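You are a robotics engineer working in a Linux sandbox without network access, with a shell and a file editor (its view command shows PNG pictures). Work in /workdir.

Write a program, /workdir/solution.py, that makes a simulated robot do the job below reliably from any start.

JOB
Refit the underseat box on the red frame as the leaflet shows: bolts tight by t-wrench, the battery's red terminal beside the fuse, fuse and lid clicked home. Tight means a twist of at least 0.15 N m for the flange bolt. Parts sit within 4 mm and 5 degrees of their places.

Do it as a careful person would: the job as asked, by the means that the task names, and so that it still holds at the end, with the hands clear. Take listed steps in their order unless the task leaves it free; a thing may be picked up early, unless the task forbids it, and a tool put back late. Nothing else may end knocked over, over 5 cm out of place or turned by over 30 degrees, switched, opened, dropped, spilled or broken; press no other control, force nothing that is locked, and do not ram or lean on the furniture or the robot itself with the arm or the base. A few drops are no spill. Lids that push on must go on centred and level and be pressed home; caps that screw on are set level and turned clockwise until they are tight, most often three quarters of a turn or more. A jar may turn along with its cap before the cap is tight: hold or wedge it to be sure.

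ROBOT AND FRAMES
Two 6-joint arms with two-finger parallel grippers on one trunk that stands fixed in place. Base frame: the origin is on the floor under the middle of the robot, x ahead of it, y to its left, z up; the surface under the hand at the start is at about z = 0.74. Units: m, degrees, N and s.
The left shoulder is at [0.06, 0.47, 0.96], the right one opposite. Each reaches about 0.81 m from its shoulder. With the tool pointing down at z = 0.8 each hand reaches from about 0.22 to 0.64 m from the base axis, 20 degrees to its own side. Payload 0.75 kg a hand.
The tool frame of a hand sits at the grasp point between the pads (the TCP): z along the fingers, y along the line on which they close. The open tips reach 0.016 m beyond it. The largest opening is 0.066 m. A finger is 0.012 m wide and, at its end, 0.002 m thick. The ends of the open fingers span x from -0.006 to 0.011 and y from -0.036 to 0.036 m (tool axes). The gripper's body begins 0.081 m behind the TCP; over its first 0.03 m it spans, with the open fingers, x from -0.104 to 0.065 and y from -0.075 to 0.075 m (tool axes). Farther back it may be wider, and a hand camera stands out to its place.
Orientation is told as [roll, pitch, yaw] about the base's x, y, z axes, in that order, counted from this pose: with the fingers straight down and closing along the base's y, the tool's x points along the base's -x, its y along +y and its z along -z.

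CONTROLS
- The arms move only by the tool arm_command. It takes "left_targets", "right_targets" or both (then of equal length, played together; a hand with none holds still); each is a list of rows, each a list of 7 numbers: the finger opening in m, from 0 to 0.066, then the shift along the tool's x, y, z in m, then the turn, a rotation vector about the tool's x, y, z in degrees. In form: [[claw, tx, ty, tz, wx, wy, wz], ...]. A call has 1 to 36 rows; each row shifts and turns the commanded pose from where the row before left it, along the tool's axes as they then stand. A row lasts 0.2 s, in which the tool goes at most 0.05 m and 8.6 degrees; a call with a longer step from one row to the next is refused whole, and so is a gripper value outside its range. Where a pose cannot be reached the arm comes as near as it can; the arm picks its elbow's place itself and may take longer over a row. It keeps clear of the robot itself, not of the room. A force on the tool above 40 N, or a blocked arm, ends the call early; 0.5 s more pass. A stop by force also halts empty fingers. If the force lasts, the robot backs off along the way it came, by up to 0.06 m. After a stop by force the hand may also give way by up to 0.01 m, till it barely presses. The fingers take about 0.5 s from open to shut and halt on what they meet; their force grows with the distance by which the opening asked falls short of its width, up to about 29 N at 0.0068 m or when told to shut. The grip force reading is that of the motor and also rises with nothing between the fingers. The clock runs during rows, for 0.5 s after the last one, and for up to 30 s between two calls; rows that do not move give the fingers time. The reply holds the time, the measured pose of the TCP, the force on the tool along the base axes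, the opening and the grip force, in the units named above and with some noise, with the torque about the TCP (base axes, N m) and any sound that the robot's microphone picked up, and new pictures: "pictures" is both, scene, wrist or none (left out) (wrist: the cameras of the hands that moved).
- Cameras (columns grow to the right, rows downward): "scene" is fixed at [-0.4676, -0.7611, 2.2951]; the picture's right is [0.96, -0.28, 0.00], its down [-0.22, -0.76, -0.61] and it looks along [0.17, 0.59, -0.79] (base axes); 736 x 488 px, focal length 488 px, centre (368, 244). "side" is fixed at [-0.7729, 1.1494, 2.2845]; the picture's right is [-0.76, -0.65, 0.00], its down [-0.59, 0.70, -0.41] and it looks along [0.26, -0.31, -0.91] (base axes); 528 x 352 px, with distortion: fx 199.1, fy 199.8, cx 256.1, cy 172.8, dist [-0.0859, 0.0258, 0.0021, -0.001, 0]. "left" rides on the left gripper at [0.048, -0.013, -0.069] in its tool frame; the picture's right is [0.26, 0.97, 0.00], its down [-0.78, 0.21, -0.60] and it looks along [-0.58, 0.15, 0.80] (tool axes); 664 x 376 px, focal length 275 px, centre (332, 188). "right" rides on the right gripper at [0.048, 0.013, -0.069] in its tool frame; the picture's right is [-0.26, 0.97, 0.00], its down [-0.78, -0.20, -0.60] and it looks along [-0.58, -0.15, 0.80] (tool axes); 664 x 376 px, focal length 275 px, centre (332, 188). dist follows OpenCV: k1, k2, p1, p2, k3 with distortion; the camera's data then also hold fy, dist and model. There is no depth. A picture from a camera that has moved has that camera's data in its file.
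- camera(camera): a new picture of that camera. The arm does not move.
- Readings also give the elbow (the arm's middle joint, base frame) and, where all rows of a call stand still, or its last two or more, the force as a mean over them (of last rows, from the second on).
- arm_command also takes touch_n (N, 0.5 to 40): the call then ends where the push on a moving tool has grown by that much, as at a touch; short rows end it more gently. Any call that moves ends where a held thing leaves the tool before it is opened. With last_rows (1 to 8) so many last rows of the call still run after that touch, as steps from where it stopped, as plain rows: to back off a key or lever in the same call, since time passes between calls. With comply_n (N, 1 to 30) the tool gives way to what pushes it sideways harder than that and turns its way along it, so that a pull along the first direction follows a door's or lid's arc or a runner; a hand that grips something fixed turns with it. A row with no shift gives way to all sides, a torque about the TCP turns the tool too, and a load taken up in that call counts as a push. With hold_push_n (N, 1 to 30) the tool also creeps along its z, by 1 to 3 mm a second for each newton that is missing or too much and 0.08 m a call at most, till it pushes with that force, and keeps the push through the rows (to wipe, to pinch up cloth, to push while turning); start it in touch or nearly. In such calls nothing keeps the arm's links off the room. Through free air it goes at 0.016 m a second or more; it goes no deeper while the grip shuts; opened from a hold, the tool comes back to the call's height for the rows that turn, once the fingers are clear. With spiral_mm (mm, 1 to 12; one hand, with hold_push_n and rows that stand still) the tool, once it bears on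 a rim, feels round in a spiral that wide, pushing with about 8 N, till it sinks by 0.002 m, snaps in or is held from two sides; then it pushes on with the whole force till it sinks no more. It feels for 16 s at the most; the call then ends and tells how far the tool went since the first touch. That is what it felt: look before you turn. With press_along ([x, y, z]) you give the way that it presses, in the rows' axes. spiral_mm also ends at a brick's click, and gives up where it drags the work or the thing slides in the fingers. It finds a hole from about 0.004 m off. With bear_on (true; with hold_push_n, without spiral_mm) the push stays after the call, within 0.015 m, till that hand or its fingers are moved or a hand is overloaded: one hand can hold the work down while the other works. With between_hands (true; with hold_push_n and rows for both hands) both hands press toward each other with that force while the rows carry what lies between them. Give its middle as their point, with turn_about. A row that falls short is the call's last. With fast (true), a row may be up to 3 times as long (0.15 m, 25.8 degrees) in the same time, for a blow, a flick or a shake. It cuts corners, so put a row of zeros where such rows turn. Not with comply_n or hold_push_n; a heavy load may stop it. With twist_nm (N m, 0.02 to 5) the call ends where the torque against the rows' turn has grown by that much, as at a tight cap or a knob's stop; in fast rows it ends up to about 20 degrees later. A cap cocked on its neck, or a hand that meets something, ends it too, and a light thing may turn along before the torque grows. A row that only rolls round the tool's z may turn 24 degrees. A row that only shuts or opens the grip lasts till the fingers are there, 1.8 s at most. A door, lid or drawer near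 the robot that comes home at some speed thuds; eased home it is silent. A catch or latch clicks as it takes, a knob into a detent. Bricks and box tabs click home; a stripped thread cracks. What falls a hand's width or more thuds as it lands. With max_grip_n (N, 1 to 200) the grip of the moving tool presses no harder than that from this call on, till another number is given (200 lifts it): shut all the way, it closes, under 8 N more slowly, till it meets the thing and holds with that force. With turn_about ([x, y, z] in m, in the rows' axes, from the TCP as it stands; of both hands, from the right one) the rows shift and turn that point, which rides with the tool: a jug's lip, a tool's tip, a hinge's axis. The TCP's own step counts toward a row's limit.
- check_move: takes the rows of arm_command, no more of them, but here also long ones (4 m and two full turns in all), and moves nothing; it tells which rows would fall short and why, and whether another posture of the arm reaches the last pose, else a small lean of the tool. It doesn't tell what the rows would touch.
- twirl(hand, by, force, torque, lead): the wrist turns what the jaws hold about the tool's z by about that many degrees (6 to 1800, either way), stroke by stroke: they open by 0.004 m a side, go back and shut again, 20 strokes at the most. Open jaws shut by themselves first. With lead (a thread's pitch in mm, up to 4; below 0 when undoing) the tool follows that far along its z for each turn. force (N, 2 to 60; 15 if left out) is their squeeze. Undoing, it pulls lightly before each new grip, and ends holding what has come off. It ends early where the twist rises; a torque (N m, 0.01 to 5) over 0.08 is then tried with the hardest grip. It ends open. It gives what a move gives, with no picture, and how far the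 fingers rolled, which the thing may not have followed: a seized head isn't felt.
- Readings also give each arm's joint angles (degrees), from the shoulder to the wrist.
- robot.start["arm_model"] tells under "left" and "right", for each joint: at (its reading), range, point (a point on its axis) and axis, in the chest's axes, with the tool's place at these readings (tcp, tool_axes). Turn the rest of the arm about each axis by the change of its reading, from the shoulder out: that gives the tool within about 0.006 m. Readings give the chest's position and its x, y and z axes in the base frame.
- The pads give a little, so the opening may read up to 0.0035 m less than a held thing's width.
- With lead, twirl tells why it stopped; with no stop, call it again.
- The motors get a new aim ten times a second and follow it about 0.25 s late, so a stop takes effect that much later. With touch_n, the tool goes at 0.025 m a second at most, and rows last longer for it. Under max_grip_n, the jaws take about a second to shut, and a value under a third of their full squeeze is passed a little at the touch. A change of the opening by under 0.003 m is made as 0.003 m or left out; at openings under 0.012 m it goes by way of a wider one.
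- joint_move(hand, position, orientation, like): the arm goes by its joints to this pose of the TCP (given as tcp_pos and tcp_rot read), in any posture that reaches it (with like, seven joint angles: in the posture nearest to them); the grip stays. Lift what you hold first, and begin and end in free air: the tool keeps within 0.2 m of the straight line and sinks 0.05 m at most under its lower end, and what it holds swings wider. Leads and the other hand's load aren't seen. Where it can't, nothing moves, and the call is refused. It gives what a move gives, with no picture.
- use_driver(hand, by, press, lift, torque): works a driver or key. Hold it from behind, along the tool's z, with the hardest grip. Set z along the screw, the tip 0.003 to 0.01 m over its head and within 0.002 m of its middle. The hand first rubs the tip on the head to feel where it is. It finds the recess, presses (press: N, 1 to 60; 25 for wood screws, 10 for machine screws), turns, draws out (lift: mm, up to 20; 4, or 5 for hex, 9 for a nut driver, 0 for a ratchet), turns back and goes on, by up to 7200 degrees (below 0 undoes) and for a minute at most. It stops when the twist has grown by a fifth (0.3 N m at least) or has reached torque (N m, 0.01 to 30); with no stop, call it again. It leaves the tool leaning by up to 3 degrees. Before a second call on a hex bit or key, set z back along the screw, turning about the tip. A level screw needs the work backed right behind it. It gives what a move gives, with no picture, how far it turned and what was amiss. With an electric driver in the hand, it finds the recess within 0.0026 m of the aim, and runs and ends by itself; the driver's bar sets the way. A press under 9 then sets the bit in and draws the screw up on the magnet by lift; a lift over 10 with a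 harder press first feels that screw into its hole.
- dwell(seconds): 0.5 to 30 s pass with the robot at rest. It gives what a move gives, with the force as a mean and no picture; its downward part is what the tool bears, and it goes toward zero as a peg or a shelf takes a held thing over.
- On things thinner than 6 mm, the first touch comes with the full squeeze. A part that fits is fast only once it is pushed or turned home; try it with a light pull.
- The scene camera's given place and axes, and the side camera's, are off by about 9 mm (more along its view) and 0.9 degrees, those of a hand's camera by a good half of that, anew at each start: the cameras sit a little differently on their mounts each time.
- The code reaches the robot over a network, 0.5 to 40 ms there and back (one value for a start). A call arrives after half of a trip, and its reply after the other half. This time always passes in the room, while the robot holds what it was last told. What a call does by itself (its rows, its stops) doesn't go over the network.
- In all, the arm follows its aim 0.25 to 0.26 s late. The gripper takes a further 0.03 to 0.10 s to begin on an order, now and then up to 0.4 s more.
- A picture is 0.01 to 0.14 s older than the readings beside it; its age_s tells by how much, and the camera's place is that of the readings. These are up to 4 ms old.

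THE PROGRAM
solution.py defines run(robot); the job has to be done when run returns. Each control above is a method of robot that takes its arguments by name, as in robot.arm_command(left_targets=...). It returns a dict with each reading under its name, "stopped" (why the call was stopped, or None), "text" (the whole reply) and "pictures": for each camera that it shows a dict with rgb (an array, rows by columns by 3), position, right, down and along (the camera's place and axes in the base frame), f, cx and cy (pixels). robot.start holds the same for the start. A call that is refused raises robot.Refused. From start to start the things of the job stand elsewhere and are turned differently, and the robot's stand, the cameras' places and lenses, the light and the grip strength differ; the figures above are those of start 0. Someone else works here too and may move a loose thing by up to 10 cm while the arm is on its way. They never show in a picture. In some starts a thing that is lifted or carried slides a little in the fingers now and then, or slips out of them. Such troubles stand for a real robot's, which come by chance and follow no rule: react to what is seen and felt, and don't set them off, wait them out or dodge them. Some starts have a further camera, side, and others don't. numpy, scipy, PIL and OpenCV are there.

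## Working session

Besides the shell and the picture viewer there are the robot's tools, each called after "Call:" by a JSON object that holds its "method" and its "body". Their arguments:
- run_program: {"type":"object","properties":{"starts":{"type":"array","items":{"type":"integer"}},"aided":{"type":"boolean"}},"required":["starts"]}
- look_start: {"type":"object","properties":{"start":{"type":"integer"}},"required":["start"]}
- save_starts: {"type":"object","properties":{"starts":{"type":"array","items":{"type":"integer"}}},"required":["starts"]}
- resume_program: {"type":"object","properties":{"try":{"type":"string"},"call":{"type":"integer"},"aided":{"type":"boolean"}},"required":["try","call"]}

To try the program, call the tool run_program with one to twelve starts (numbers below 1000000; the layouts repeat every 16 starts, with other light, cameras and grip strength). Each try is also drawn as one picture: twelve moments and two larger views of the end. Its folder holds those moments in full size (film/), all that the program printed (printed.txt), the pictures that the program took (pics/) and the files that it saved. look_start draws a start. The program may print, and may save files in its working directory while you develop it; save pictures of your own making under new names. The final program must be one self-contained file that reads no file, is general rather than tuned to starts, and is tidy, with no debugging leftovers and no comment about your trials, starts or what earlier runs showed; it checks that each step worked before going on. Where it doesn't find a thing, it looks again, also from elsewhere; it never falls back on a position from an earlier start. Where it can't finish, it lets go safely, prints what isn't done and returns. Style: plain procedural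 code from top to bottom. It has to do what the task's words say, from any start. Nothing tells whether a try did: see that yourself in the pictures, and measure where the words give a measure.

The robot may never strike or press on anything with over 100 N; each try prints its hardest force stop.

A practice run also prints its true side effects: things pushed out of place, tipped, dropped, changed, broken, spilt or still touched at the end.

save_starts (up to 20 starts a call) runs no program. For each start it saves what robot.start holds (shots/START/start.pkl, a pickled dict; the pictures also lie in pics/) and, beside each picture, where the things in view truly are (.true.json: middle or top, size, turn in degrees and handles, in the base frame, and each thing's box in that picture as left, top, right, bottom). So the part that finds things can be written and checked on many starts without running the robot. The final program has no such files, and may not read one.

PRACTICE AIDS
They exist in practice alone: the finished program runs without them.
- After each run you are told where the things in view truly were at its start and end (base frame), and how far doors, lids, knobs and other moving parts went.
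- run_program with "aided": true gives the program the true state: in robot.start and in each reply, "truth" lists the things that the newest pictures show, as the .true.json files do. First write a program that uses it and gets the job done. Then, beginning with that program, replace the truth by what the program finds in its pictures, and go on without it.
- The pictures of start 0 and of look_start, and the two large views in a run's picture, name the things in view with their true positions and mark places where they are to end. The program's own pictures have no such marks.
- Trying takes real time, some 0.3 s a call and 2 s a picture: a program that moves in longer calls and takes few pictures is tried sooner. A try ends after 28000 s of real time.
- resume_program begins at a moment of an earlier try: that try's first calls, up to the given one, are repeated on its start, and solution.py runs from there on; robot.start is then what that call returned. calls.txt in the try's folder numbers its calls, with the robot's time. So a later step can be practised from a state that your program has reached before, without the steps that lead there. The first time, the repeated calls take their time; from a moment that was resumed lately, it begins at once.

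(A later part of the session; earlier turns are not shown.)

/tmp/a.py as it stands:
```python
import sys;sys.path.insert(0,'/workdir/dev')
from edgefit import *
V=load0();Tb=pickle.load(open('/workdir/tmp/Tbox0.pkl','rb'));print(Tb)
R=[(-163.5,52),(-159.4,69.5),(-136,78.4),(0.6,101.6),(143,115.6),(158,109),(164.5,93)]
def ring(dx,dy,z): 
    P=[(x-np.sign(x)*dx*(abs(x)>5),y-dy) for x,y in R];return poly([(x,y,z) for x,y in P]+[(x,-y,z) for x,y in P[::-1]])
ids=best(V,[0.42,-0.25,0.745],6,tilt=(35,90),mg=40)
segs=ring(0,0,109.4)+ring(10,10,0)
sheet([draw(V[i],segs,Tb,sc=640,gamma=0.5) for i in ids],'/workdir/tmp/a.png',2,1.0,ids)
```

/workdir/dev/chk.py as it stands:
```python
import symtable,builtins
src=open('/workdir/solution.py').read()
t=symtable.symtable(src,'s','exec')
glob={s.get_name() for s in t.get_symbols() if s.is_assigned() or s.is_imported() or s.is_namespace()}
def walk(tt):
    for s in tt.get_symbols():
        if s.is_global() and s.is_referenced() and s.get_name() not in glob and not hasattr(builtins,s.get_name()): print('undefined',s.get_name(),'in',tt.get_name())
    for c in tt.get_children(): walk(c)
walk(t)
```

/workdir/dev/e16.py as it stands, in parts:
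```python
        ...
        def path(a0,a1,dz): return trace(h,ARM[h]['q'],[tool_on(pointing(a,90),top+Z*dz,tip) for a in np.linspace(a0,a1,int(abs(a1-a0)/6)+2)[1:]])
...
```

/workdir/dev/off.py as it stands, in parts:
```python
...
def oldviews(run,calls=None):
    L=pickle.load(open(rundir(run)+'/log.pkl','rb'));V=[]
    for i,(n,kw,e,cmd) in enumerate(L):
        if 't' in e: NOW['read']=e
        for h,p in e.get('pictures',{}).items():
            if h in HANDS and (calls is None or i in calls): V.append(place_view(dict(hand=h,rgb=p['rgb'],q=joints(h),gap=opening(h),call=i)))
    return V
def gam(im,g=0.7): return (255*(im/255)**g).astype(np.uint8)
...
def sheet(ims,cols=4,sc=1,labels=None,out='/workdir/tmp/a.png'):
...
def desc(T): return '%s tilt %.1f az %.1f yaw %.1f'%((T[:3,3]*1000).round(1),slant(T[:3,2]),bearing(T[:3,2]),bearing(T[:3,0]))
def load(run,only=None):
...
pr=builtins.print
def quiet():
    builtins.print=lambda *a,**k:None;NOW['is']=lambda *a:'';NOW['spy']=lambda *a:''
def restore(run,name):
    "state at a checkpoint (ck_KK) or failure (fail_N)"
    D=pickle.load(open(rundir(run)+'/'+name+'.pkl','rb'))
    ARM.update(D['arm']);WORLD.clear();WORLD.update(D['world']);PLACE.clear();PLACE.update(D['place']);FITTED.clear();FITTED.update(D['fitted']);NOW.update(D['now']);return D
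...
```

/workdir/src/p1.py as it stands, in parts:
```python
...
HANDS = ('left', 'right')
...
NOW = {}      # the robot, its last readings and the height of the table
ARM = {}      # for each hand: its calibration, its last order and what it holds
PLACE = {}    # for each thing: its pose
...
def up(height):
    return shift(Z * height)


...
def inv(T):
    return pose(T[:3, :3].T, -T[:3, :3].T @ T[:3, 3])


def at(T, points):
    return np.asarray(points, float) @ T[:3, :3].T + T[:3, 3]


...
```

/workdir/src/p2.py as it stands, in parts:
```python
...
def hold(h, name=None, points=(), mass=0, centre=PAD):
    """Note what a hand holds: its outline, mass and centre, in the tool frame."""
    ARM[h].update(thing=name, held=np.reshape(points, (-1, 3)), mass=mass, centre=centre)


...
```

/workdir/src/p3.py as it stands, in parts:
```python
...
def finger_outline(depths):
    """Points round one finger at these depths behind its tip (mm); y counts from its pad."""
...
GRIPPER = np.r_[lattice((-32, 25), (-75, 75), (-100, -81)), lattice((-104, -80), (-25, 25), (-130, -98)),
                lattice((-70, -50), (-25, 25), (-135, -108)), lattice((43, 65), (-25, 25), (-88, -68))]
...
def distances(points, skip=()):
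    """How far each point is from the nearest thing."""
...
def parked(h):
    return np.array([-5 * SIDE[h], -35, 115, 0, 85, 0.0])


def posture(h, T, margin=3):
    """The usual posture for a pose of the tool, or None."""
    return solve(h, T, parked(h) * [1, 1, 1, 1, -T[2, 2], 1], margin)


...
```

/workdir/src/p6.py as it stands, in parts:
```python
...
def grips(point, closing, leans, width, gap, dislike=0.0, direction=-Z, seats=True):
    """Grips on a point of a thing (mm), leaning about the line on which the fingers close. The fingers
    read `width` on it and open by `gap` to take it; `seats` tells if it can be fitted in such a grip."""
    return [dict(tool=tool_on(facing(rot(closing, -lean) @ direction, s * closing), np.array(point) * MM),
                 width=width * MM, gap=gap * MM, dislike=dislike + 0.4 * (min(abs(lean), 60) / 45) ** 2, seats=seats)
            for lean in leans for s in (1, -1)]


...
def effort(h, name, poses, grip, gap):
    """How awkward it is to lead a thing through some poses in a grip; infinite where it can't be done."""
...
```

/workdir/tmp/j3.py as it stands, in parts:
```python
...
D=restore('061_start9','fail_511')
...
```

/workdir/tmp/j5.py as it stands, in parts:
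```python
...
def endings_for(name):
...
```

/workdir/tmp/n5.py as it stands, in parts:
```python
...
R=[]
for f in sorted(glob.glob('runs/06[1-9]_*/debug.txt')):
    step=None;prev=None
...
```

```bash
cd /workdir; export OMP_NUM_THREADS=1; cat src/p4.py | sed -n 1,252p | grep -n "def \|\"\"\"" | head -70; sed -n '/^def look(/,/^def look_again/p' src/p*.py; sed -n '/^def refine(/,/^def /p' src/p4.py; sed -n 1,109p src/p5.py
```

```text
11:def project(camera, points):
16:def rays(camera, pixels):
20:def on_plane(camera, pixels, z):
25:def finger_parts(gap):
26:    """The fingers as four convex clouds of points."""
31:def free_pixels(h, gap):
32:    """The part of a hand's picture that its own fingers leave free."""
42:def place_view(view):
50:def snap(h):
56:def hidden(eye, points, solids):
57:    """Which points lie behind one of these convex solids."""
71:def look_pose(h, target, distance, tilt, azimuth, spin=0, row=130):
72:    """The tool's pose that shows a target between the open fingers, the camera leaning by `tilt`."""
79:def look(target, distance, count=1, skip=(), tilts=(0, 45), h=None):
80:    """Pictures of a place from different sides, taken by the nearer hand unless one is named."""
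96:    def cost(option):
114:def look_again(view):
119:def showing(views, point, within=0.6):
120:    """The views that show a point from no farther than `within`, the nearest first."""
121:    def distance(view):
130:def ring(radius, corners=20, x=0, y=0):
135:def rectangle(xs, ys):
139:def prism(outline, z0, z1, smooth=False):
140:    """The edges and faces of an upright prism whose outline runs anticlockwise."""
152:def rod(a, b, radius):
153:    """A round bar from a to b."""
162:def marking(outline, z, closed=True):
167:def shape(spacing, *parts):
168:    """Sample the edges of some parts about every `spacing` mm."""
178:def log_image(view):
182:def products(image):
183:    """The products of an image's slopes along its columns and rows, as a mean over the colours."""
188:def gradients(view, blur):
189:    """The structure tensor of a picture, spread over `blur` pixels."""
204:def seen_edges(view, model, T, solids=()):
205:    """The edge samples that a view shows of a shape at T: points, normals in the picture, weights."""
220:def edge_scores(views, model, T, changes, blur=0, solids=(), pivot=None):
221:    """How well the pictures' edges bear out a shape at T after each of some changes (mm, degrees)."""
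238:def refine(views, model, T, spread, blurs=(2, 2, 1, 1, 0, 0, 0, 0), solids=(), pull=0.002, pivot=None):
239:    """The pose near T that fits the pictures best, and its score; `spread` is its doubt (mm, degrees)."""
def look(target, distance, count=1, skip=(), tilts=(0, 45), h=None):
    """Pictures of a place from different sides, taken by the nearer hand unless one is named."""
    if h is None:
        h = 'left' if target[1] > 0 else 'right'
        park(OTHER[h])
    solids = [b for name, blocks in WORLD.items() if name not in skip for b in blocks]
    solids.append(block(goal(OTHER[h]), (-104, 70), (-80, 80), (-300, -55)))
    options = []
    for n, (far, *how) in enumerate(RANDOM.uniform((0, tilts[0], -180, -180), (1, tilts[1], 180, 180), (3000, 4))):
        if n > 600 and len(options) > 30:
            break
        T = look_pose(h, target, distance + (0.2 * far ** 3 if n < 1200 else 0.4 * far), *how)
        q = solve(h, T, parked(h), 8)
        if q is not None and abs(q[3]) < 110 and abs(q[4]) > 12 and abs(q[5]) < 140:
            options.append((q, at(T, ARM[h]['mount'][:3, 3]) - target))
    views = []

    def cost(option):
        q, eye = option
        alike = sum(max(0, 0.55 - np.linalg.norm(unit(eye) - unit(v['camera'][:3, 3] - target))) for v in views)
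        return np.linalg.norm(eye) / distance + 4 * alike + 0.001 * np.abs(q - ARM[h]['q']).sum() + 0.003 * slant(eye)

    while len(views) < count and options:
        options.sort(key=cost)
        while options:
            q, eye = options.pop(0)
            if clearance(h, q, 0.066) > 0.015 and not hidden(target + eye, target[None], solids)[0]:
                way = route(h, q, 0.066)
                if way is not None and follow(h, way, 0.066):
                    learn(h)
                    views.append(snap(h))
                    break
    return views


def look_again(view):
def refine(views, model, T, spread, blurs=(2, 2, 1, 1, 0, 0, 0, 0), solids=(), pull=0.002, pivot=None):
    """The pose near T that fits the pictures best, and its score; `spread` is its doubt (mm, degrees)."""
    spread = np.array(spread, float)
    root, moved = np.diag(spread), np.zeros(6)
    for blur in blurs:
        changes = RANDOM.normal(0, 1, (300, 6)) @ root
        changes[0] = 0
        scores = edge_scores(views, model, T, changes, blur, solids, pivot)[0]
        scores -= pull * np.sum(((moved + changes) / np.maximum(spread, 1e-9)) ** 2, 1)
        best = changes[np.argsort(-scores)[:20]]
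        step = best[:10].mean(0)
        moved += step
        T = shift(step[:3] * MM) @ about(T[:3, 3] if pivot is None else pivot, rot(step[3:], 1)) @ T
        root = np.linalg.qr(np.r_[(best - step) / np.sqrt(14), 0.3 * root], mode='r')
    return T, edge_scores(views, model, T, np.zeros((1, 6)), 0, solids)[0][0]


# -------------------------------------------------- the things, in millimetres

def mirrored(half):
    """The outline of a thing whose half at positive y is given from its low x to its high x."""
    return np.array([(x, -y) for x, y in half] + list(half)[::-1], float)


def both(part):
    return [part(1), part(-1)]


HOLES = np.array([(-181.7, -50), (-181.7, 50), (181.7, -85), (181.7, 85)])
PLATES = ((-199, -165), (-79, 79)), ((165, 199), (-114, 114))
PLATE_TOP, BOX_RISE, COLLAR_TOP = 118.8, 14, 110
FRAME = shape(8, *[prism(rectangle(*plate), 112, PLATE_TOP) for plate in PLATES],
              *both(lambda s: rod((-175, 78 * s, 100), (-10, 110 * s, 100), 9)),
              *both(lambda s: rod((-10, 110 * s, 100), (128, 123 * s, 100), 9)),
              *both(lambda s: rod((186, 119 * s, 10), (186, 119 * s, 100), 9)),
              *both(lambda s: rod((-188, 78 * s, 10), (-188, 78 * s, 100), 9)),
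              *[marking(ring(3, 12, *hole), PLATE_TOP) for hole in HOLES])

RIM = mirrored([(-163.5, 52), (-159.4, 69.5), (-136, 78.4), (0.6, 101.6), (143, 115.6), (158, 109), (164.5, 93)])
SOCKET = np.array([-70.8, -51.9, 73.6])
BOX = shape(5, marking(RIM, 109.4), marking(rectangle((-58, -53.5), (-86, 86)), 99.5),
            marking(rectangle((-161.5, -152.6), (-45, 45)), 99.5), marking(rectangle((19.5, 85), (-8.4, 9.2)), 4.4),
            marking([(-166, 65), (-196.5, 65), (-196.5, -65), (-166, -65)], 109.4, False),
            marking([(166, 100), (196.5, 100), (196.5, -100), (166, -100)], 109.4, False),
            marking(rectangle((-11.2, 11.2), (-14.3, 14.3)) + SOCKET[:2], SOCKET[2]),
            marking(rectangle((-8.6, 8.6), (-11.6, 11.6)) + SOCKET[:2], SOCKET[2]),
            *[marking(ring(r, 16, *hole), COLLAR_TOP) for hole in HOLES for r in (3.7, 8.9)])
THREAD = shape(1, marking(ring(2.9, 16), 0))
COLLAR = shape(1.5, marking(ring(3.7, 16), 0), marking(ring(8.9, 24), 0))
BOX_HULL = shape(20, *[marking(RIM * (1 - (109.4 - z) * np.array([4, 7]) / 1e4), z) for z in (0, 20, 42, 64, 86, 109.4)],
                 marking(rectangle((-196.5, -166), (-65, 65)), 104), marking(rectangle((166, 196.5), (-100, 100)), 104))
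BATTERY = shape(4, prism(rectangle((-19, 19), (-56, 56)), 0, 85),
                marking(rectangle((-17, 7), (-55, -32.5)), 86.7), marking(rectangle((-17, 7), (32.5, 55)), 86.7))
LID_EDGE = mirrored([(-53.2, 52), (-48.5, 65), (-33.3, 71.8), (53, 86.2)])
LID = shape(4, marking(LID_EDGE, 3), marking(rectangle((-42.7, 4), (-35.5, 35.5)), 3.3),
            marking([(-30.5, -35.5), (-30.5, 35.5)], 3.3, False), prism(rectangle((16, 26), (-25.5, 25.5)), 3, 15))
FUSE = shape(1.5, prism(rectangle((-7, 7), (-10, 10)), 0, 22), prism(rectangle((-7.8, 7.8), (-10.6, 10.6)), 22, 34))
BOLT = shape(1.5, prism(ring(5.77, 6), 1.3, 9), prism(ring(7, 24), 0, 1.3, True), prism(ring(2.5, 16), -10, 0, True))
BOLT_CLOSE = shape(1, prism(ring(5.7, 6), 1.3, 8.4), marking(ring(5, 6), 9), prism(ring(6.9, 24), 0, 1.3, True),
                   prism(ring(2.5, 16), -10, 0, True))
WRENCH_PARTS = (prism(ring(8.2, 24), 0, 29, True), prism(ring(4.5, 24), 29, 155, True),
                rod((-90, 0, 159.5), (90, 0, 159.5), 4.5))
WRENCH, STEM, HANDLE = shape(4, *WRENCH_PARTS), shape(4, *WRENCH_PARTS[:2]), shape(4, WRENCH_PARTS[2])
WRENCH_HULL = shape(10, marking(ring(8.2, 8), -45), prism(ring(7, 4), -45, 155), WRENCH_PARTS[2])    # with room to slide
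RACK = shape(4, prism(rectangle((-30, 30), (-105, 105)), 0, 7.7), prism(rectangle((-13, 13), (-88.5, 50.5)), 7.7, 21.5),
             *[marking(ring(2.4, 8, 0, y), 21.5) for y in (-73, -37, -1, 35)])
STAND_FLOOR, STAND_TOP, LEAFLET_SLOPE = 8, 57, 54
STAND = shape(3, prism(rectangle((-18, 18), (-18, 18)), 8, STAND_TOP), marking(ring(9.8, 24), STAND_TOP))
TRUNK = block(np.eye(4), (-250, 187), (-650, 650), (0, 855))
UNSEEN = [TRUNK, block(np.eye(4), (150, 900), (-900, 900), (0, 935)), block(np.eye(4), (720, 900), (-900, 900), (0, 1100)),
          block(np.eye(4), (-600, 600), (-1200, -620), (0, 2000))]    # where the hands stay out until they have looked


def frame_blocks(T):
    tubes = [block(T @ pose(rz(turn * s), [0, 0.111 * s, 0]), xs, (-10, 10), (90, 110))
             for s in (1, -1) for turn, xs in ((11, (-200, 0)), (4.5, (0, 195)))]
    legs = [block(T @ shift(np.array([x, y * s, 0]) * MM), (-9, 9), (-9, 9), (0, 110))
            for s in (1, -1) for x, y in ((186, 119), (-188, 78))]
    plates = [block(T, *plate, (90, PLATE_TOP)) for plate in PLATES]
    return tubes + legs + plates + [block(T, (-205, 205), (-135, 135), (0, 10))]


def box_blocks(T):
    walls = []
    for a, b in zip(RIM, np.roll(RIM, -1, 0)):
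        wall = T @ pose(rz(bearing(b - a)) @ rot(X, 4.5), np.r_[a, 109.4] * MM)
        walls.append(block(wall, (0, np.linalg.norm(b - a)), (0, 4), (-109.7, 0)))
    return walls + [block(T, (-197, -163), (-65, 65), (104, 110)), block(T, (164, 197), (-100, 100), (104, 110)),
                    block(T, (-58, -53.5), (-88, 88), (0, 99.5)), block(T, (-162, -152.6), (-45, 45), (90, 99.5)),
                    block(T, (-82, -58), (-66.2, -37.6), (0, SOCKET[2])), block(T, (-155, -30), (-72, 72), (0, 4.4)),
                    block(T, (-30, 155), (-92, 92), (0, 4.4))] + both(
        lambda s: block(T @ shift(np.array([22.3 * s - 111.9, 0, 0]) * MM), (-1.3, 1.3), (-60, 60), (0, 34)))


def battery_blocks(T):
    return [block(T, (-19.5, 19.5), (-56.5, 56.5), (0, 85))] + both(
        lambda s: block(T @ shift(Y * 0.044 * s), (-11, 1), (-6, 6), (0, 94)))


def lid_blocks(T):
    return [block(T, (-53, 53), (-86, 86), (0, 3)), block(T, (16, 26), (-26, 26), (0, 19))]


def fuse_blocks(T):
    return [block(T, (-7.8, 7.8), (-10.6, 10.6), (0, 34))]


def bolt_blocks(T):
    return [block(T, (-7, 7), (-7, 7), (0, 9)), block(T, (-2.5, 2.5), (-2.5, 2.5), (-10, 0))]


def wrench_blocks(T):
    """Thicker than the wrench, which could else pass between the points that stand for a hand."""
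    return [block(T, (-9, 9), (-9, 9), (0, 164)), block(T, (-93, 93), (-9, 9), (150.5, 168.5))]


def stand_blocks(T):
    return [block(T, (-28, 28), (-32, 32), (0, 8)), block(T, (-18, 18), (-18, 18), (0, STAND_TOP))]


def rack_blocks(T):
    screws = [block(T @ shift(np.array([x, y, 0]) * MM), (-3, 3), (-3, 3), (0, 10.7))
              for x, y in product((-22.5, 22.5), (-96, 96))]
    return screws + [block(T, (-30, 30), (-105, 105), (0, 7.7)), block(T, (-13, 13), (-88.5, 50.5), (0, 21.5))]
```

```bash
cd /workdir; export OMP_NUM_THREADS=1; cat > tmp/o5.py <<'E'
import sys;sys.path.insert(0,'/workdir/dev')
from off import *
quiet()
V,L=load('070_start49',lambda v:v['call']>1408)
ims=[];lab=[]
for e in NOW['extra']:
    if len(e)>3 and e[2]=='fuse':
        v=V[e[0]-1] if 'rgb' in V[e[0]-1] else None
        if v is not None: ims.append(gam(v['rgb'],0.7));lab.append('%d %s'%(v['call'],v['hand']))
sheet(ims[:6],2,1,lab)
E
python tmp/o5.py
```

```text
(no output)
```

View /workdir/tmp/a.png

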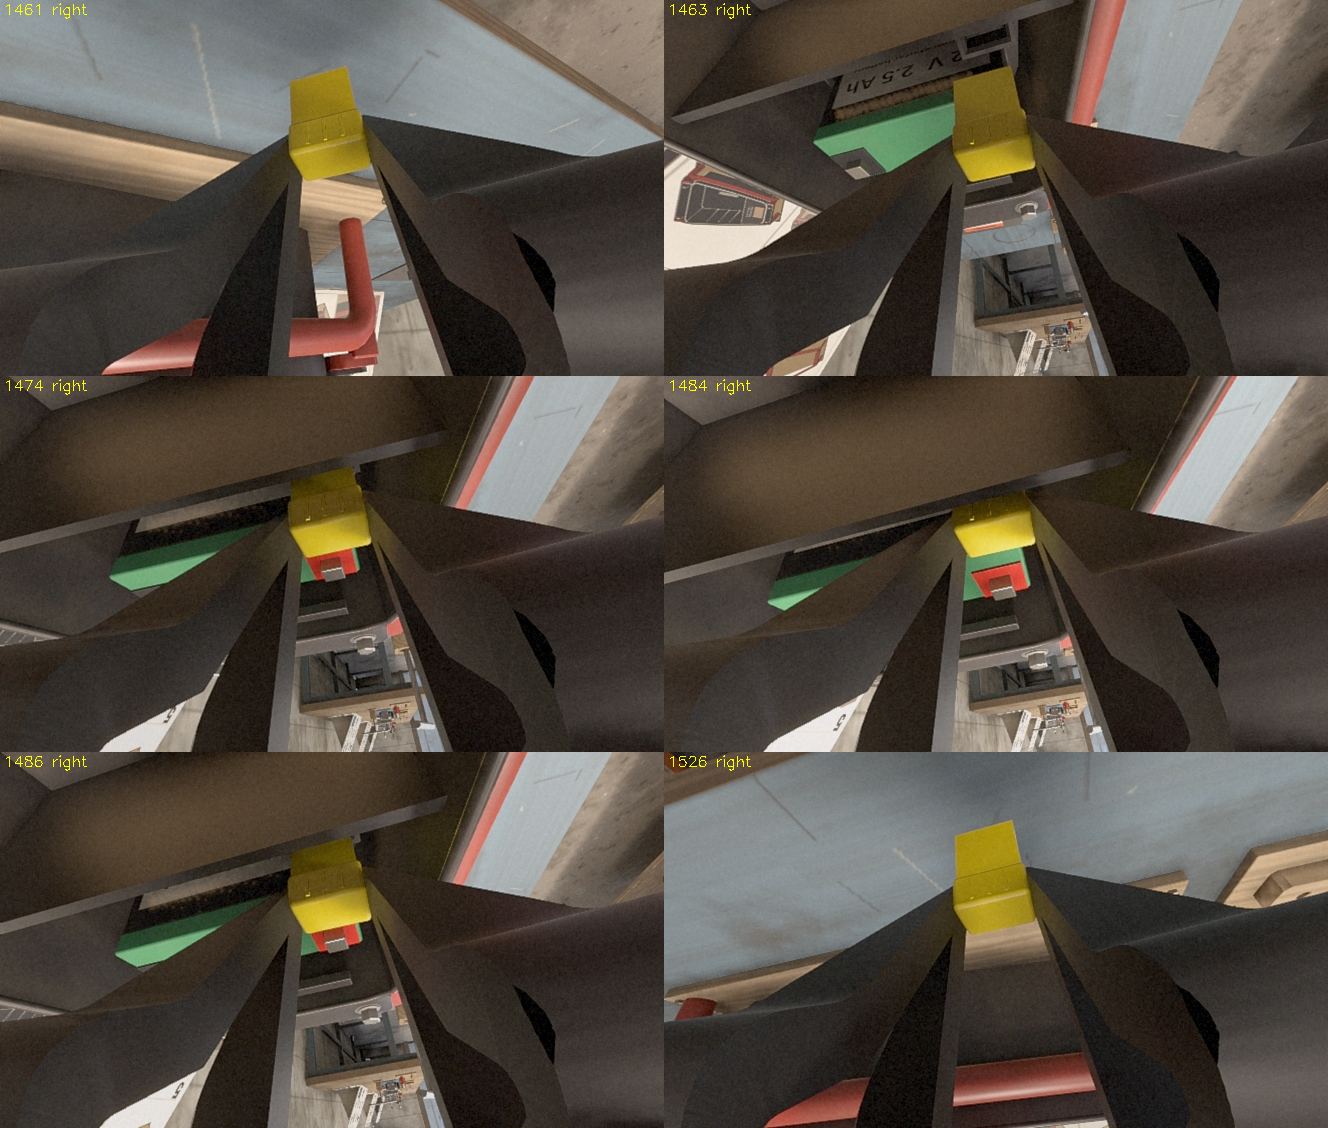

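```bash
cd /workdir; export OMP_NUM_THREADS=1; cat > tmp/o6.py <<'E'
import sys;sys.path.insert(0,'/workdir/dev')
from off import *
import re
quiet()
for d in sorted(glob.glob('/workdir/runs/06[79]_*')+glob.glob('/workdir/runs/070_*')):
    run=d.split('/')[-1]
    try: D=pickle.load(open(d+'/log.pkl','rb'));C=restore(run,'ck_14')
    except Exception as e: continue
    txt=open(d+'/debug.txt').read();txt=txt[txt.index('== step 13'):txt.index('== step 14')]
    E=[e for e in D['extra'] if len(e)>3 and e[2]=='fuse']
    e=E[-1];h=e[3];I=e[5];T=PLACE['fuse']@inv(I)
    pts=at(T,np.r_[finger_outline(np.arange(0,95,2))+Y*0.0104,(finger_outline(np.arange(0,95,2))+Y*0.0104)*[1,-1,1],GRIPPER])
    dd=distances(pts,('fuse',));k=dd.argmin();q=posture(h,T)
    pr(run,h,desc(inv(PLACE['box'])@T),'room %.1f'%(dd[k]*1000),(at(inv(PLACE['box']),pts[k])*1000).round(),'q',None if q is None else q.round(),'enters',txt.count('   enter'),'fails',txt.count('Trouble'),re.findall(r'press (\d+)',txt)[-1])
E
python tmp/o6.py
```

```text
067_start26 left [-73.  -51.9  98.4] tilt 159.9 az -1.3 yaw 178.8 room 2.8 [-95. -79. 112.] q [-50.  49.  56. -16.  67.  44.] enters 1 fails 0 8
067_start29 left [-72.9 -52.1 100. ] tilt 178.2 az 152.0 yaw 0.3 room 3.3 [-61. -72. 101.] q [ -44.   41.   68.    7.   73. -135.] enters 1 fails 0 8
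067_start30 right [-74.5 -51.8 100.7] tilt 177.7 az -19.6 yaw 0.5 room 4.9 [-63. -71. 103.] q [ 46.  49.  52.  -2.  82. -48.] enters 1 fails 0 8
067_start33 right [-68.1 -52.7 100.4] tilt 162.0 az 177.9 yaw -0.4 room -0.9 [-57. -72.  99.] q [ 41.  54.  45.  15.  71. -54.] enters 3 fails 1 4
067_start34 right [-68.2 -52.2 100.4] tilt 159.8 az -178.9 yaw 0.9 room -1.2 [-57. -62.  98.] q [ 40.  51.  51.  18.  64. -55.] enters 6 fails 2 8
067_start35 left [-69.9 -51.6 101.3] tilt 172.3 az -7.3 yaw -179.5 room 4.5 [-63. -32. 104.] q [-39.  37.  76. -10.  65.  55.] enters 1 fails 0 8
067_start36 left [-71.8 -52.5 100.9] tilt 158.9 az 4.3 yaw 179.5 room 2.7 [-92. -79. 112.] q [-40.  51.  49. -21.  65.  58.] enters 1 fails 0 8
069_start38 left [-71.5 -52.1  99.9] tilt 168.8 az 0.8 yaw 178.5 room 4.4 [-91. -78. 114.] q [-39.  51.  49. -10.  75.  54.] enters 2 fails 0 7
069_start39 left [-71.5 -51.2 101.1] tilt 167.5 az -14.4 yaw 178.9 room 5.6 [-64. -32. 104.] q [-45.  52.  47. -14.  77.  47.] enters 1 fails 0 7
069_start40 left [-75.2 -52.1  98.1] tilt 176.5 az 1.2 yaw -0.9 room 4.8 [-91. -77. 113.] q [ -49.   38.   74.   -1.   67. -137.] enters 1 fails 0 7
069_start42 left [-75.5 -51.8 102.8] tilt 159.7 az -2.3 yaw -179.6 room 4.4 [-95. -77. 113.] q [-50.  48.  56. -16.  67.  43.] enters 1 fails 0 7
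069_start43 left [-69.8 -52.  100.5] tilt 171.5 az -2.6 yaw -179.6 room 4.3 [-62. -62. 104.] q [-47.  52.  46.  -7.  76.  46.] enters 1 fails 0 7
069_start44 left [-73.8 -52.1 100.9] tilt 177.0 az 22.6 yaw -0.1 room 4.4 [-62. -32. 104.] q [ -39.   45.   60.   -1.   72. -128.] enters 6 fails 0 7
070_start46 right [-68.9 -51.5 100.2] tilt 178.3 az -176.2 yaw 179.8 room 2.9 [-61. -32. 102.] q [ 45.  46.  59.   1.  76. 131.] enters 5 fails 0 7
070_start47 left [-70.7 -51.9 105.7] tilt 170.3 az -6.3 yaw 178.7 room 5.6 [-64. -34. 104.] q [-47.  51.  47.  -8.  76.  45.] enters 1 fails 0 7
070_start48 left [-74.2 -51.8  98.1] tilt 178.7 az 21.9 yaw -0.1 room 4.3 [-62. -31. 103.] q [ -42.   39.   72.    0.   69. -131.] enters 13 fails 0 7
070_start49 right [-67.7 -51.8 101.2] tilt 160.3 az -177.9 yaw -0.1 room -0.7 [-57. -71.  98.] q [ 40.  54.  44.  17.  71. -55.] enters 9 fails 3 7
070_start50 right [-67.4 -52.1 102.4] tilt 157.8 az -178.4 yaw 2.3 room -1.4 [-57. -71.  98.] q [ 40.  50.  52.  20.  63. -58.] enters 2 fails 1 10
070_start53 left [-72.6 -51.6 104.5] tilt 158.9 az -2.1 yaw 179.6 room 5.2 [-92. -77. 114.] q [-33.  56.  41. -22.  71.  57.] enters 1 fails 0 7
070_start61 left [-70.7 -51.9 100.9] tilt 177.3 az 12.4 yaw 179.5 room 4.8 [-63. -32. 103.] q [-43.  39.  71.   3.  69.  48.] enters 1 fails 0 7
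```

```bash
cd /workdir; export OMP_NUM_THREADS=1; cat > tmp/o7.py <<'E'
import sys;sys.path.insert(0,'/workdir/tmp')
from j5 import *
for run in ('070_start49','070_start50','070_start46'):
  restore(run,'ck_13');NOW['chance']=0
  for h in HANDS: ARM[h]['q']=parked(h);hold(h)
  E,seat=endings_for('fuse');pr(run,desc(seat))
  for z in (28,31):
    for h in HANDS:
      out=[]
      for lean in (0,5,10,15,20,25,30,35,40):
        best=(np.inf,)
        for g in grips((0,0,z),Y,(lean,-lean),20.5,34):
          for way in E:
            c=effort(h,'fuse',way,g,0.0255)+4*max(0,g['tool'][2,0])
            if c<best[0]:
              T=up(-0.003)@way[0]@g['tool'];q=posture(h,T,1.5)
              pts=at(T,np.r_[finger_outline(np.arange(0,95,2))+Y*0.0104,(finger_outline(np.arange(0,95,2))+Y*0.0104)*[1,-1,1],GRIPPER])
              best=(c,distances(pts,('fuse',)).min()*1000,-1 if q is None else q[2])
        if len(best)>1: out.append('%d: c%.1f room %.1f elbow %.0f |'%(lean,*best))
      pr(z,h,*out)
E
python tmp/o7.py
```

```text
070_start49 [492.9 -27.8 812.2] tilt 0.6 az -6.8 yaw -90.0
28 left 30: c4.8 room 0.7 elbow 33 | 35: c7.5 room -0.5 elbow 42 | 40: c10.5 room -1.7 elbow 49 |
28 right 15: c1.9 room 0.7 elbow 35 | 20: c1.0 room -0.2 elbow 45 | 25: c2.6 room -1.3 elbow 52 | 30: c5.2 room -1.8 elbow 57 | 35: c6.2 room -2.0 elbow 64 | 40: c6.3 room -1.6 elbow 66 |
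31 left 30: c2.5 room 2.0 elbow 32 | 35: c3.0 room 1.0 elbow 42 | 40: c8.2 room -0.4 elbow 49 |
31 right 15: c2.2 room 1.7 elbow 35 | 20: c0.7 room 0.9 elbow 44 | 25: c1.1 room 0.1 elbow 52 | 30: c1.5 room -1.2 elbow 57 | 35: c2.2 room -2.1 elbow 62 | 40: c4.8 room -1.6 elbow 66 |
070_start50 [493.1 -28.  813.5] tilt 0.4 az 31.4 yaw -90.1
28 left 30: c3.8 room 0.7 elbow 39 | 35: c8.2 room -0.5 elbow 47 | 40: c10.4 room -1.7 elbow 53 |
28 right 15: c1.5 room 0.7 elbow 42 | 20: c1.0 room -0.2 elbow 50 | 25: c2.6 room -1.3 elbow 56 | 30: c5.2 room -1.8 elbow 62 | 35: c6.1 room -2.0 elbow 67 | 40: c6.3 room -1.6 elbow 70 |
31 left 30: c1.1 room 2.0 elbow 38 | 35: c3.8 room 1.0 elbow 46 | 40: c9.1 room -0.4 elbow 53 |
31 right 15: c1.7 room 1.7 elbow 41 | 20: c0.7 room 0.9 elbow 50 | 25: c1.1 room 0.1 elbow 56 | 30: c1.5 room -1.2 elbow 61 | 35: c2.2 room -2.1 elbow 66 | 40: c4.8 room -1.6 elbow 70 |
070_start46 [444.4 -78.9 812.7] tilt 0.4 az 9.6 yaw -89.9
28 left 30: c4.2 room 0.7 elbow 35 | 35: c8.0 room -0.5 elbow 45 | 40: c10.5 room -1.7 elbow 52 |
28 right 0: c0.0 room 2.2 elbow 57 | 5: c0.0 room 3.5 elbow 50 | 10: c0.0 room 1.7 elbow 67 | 15: c0.3 room 0.7 elbow 72 | 20: c1.0 room -0.2 elbow 76 | 25: c2.6 room -1.3 elbow 80 | 30: c5.2 room -1.8 elbow 84 | 35: c6.2 room -2.0 elbow 88 | 40: c6.3 room -1.6 elbow 90 |
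31 left 30: c1.8 room 2.0 elbow 34 | 35: c3.5 room 1.0 elbow 44 | 40: c8.3 room -0.4 elbow 52 |
31 right 0: c0.0 room 3.1 elbow 57 | 5: c0.0 room 4.2 elbow 50 | 10: c0.0 room 2.5 elbow 67 | 15: c0.3 room 1.7 elbow 72 | 20: c0.6 room 0.9 elbow 76 | 25: c1.1 room 0.1 elbow 80 | 30: c1.5 room -1.2 elbow 84 | 35: c2.2 room -2.1 elbow 87 | 40: c4.8 room -1.6 elbow 90 |
```

```bash
cd /workdir; export OMP_NUM_THREADS=1; sed -i 's/for z in (28,31):/for z in (29,30):/; s/for g in grips((0,0,z),Y,(lean,-lean),20.5,34):/for g in grips((0.12*lean,0,z),Y,(lean,),20.5,34)+grips((-0.12*lean,0,z),Y,(-lean,),20.5,34):/' tmp/o7.py; python tmp/o7.py
```

```text
070_start49 [492.9 -27.8 812.2] tilt 0.6 az -6.8 yaw -90.0
29 left 30: c9.7 room -0.0 elbow 34 | 35: c5.3 room 0.4 elbow 40 | 40: c7.9 room -1.1 elbow 47 |
29 right 15: c2.1 room 0.8 elbow 37 | 20: c0.4 room 1.1 elbow 44 | 25: c1.2 room 0.7 elbow 51 | 30: c2.3 room -0.2 elbow 56 | 35: c2.5 room -1.3 elbow 61 | 40: c2.6 room -1.5 elbow 65 |
30 left 30: c7.5 room 0.4 elbow 34 | 35: c4.1 room 1.1 elbow 40 | 40: c7.2 room -0.3 elbow 47 |
30 right 15: c2.1 room 0.9 elbow 37 | 20: c0.2 room 2.0 elbow 43 | 25: c0.4 room 0.7 elbow 51 | 30: c1.6 room 0.4 elbow 56 | 35: c2.5 room -0.7 elbow 61 | 40: c2.5 room -1.4 elbow 65 |
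070_start50 [493.1 -28.  813.5] tilt 0.4 az 31.4 yaw -90.1
29 left 30: c2.8 room 1.5 elbow 37 | 35: c5.2 room 0.4 elbow 45 | 40: c7.8 room -1.1 elbow 51 |
29 right 15: c1.7 room 2.2 elbow 41 | 20: c0.3 room 1.1 elbow 49 | 25: c1.2 room 0.7 elbow 55 | 30: c2.3 room -0.2 elbow 61 | 35: c2.5 room -1.3 elbow 65 | 40: c2.7 room -1.5 elbow 69 |
30 left 30: c2.0 room 2.4 elbow 37 | 35: c4.1 room 1.1 elbow 45 | 40: c7.2 room -0.3 elbow 51 |
30 right 15: c1.8 room 2.5 elbow 41 | 20: c0.2 room 2.0 elbow 49 | 25: c0.4 room 0.7 elbow 55 | 30: c1.6 room 0.4 elbow 60 | 35: c2.5 room -0.7 elbow 65 | 40: c2.6 room -1.4 elbow 69 |
070_start46 [444.4 -78.9 812.7] tilt 0.4 az 9.6 yaw -89.9
29 left 30: c9.3 room -0.0 elbow 36 | 35: c5.1 room 0.4 elbow 42 | 40: c7.8 room -1.1 elbow 50 |
29 right 0: c0.0 room 3.1 elbow 57 | 5: c0.0 room 3.6 elbow 51 | 10: c0.0 room 2.9 elbow 66 | 15: c0.0 room 2.2 elbow 71 | 20: c0.3 room 1.1 elbow 76 | 25: c1.2 room 0.7 elbow 80 | 30: c2.3 room -0.2 elbow 83 | 35: c2.5 room -1.3 elbow 86 | 40: c2.7 room -1.5 elbow 89 |
30 left 30: c7.1 room 0.4 elbow 36 | 35: c3.9 room 1.1 elbow 42 | 40: c7.2 room -0.3 elbow 50 |
30 right 0: c0.0 room 3.1 elbow 57 | 5: c0.0 room 3.6 elbow 50 | 10: c0.0 room 2.9 elbow 66 | 15: c0.0 room 2.5 elbow 71 | 20: c0.1 room 2.0 elbow 75 | 25: c0.4 room 0.7 elbow 79 | 30: c1.6 room 0.4 elbow 83 | 35: c2.5 room -0.7 elbow 86 | 40: c2.6 room -1.4 elbow 89 |
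```

```bash
cd /workdir; wc -l src/*.py; cat dev/mk.sh; cat dev/sub.py
```

```text
   238 src/p1.py
   173 src/p2.py
   185 src/p3.py
   252 src/p4.py
   109 src/p5.py
   208 src/p6.py
    29 src/p7.py
    91 src/p7a.py
    78 src/p7b.py
   239 src/p7c.py
   202 src/p8.py
   221 src/p9.py
   410 src/p9a.py
    66 src/p9b.py
  2501 total
#!/bin/bash
# usage: mk.sh [dev modules...]  -> solution.py = src/p*.py + dev modules
cd /workdir; f=""; for a in "$@"; do f="$f dev/$a.py"; done; cat src/p*.py $f > solution.py; python -c "import ast;ast.parse(open('solution.py').read())"
python dev/chk.py
def sub(f,a,b):
    f='/workdir/'+f;s=open(f).read();assert s.count(a)==1,(f,a,s.count(a));open(f,'w').write(s.replace(a,b))
```

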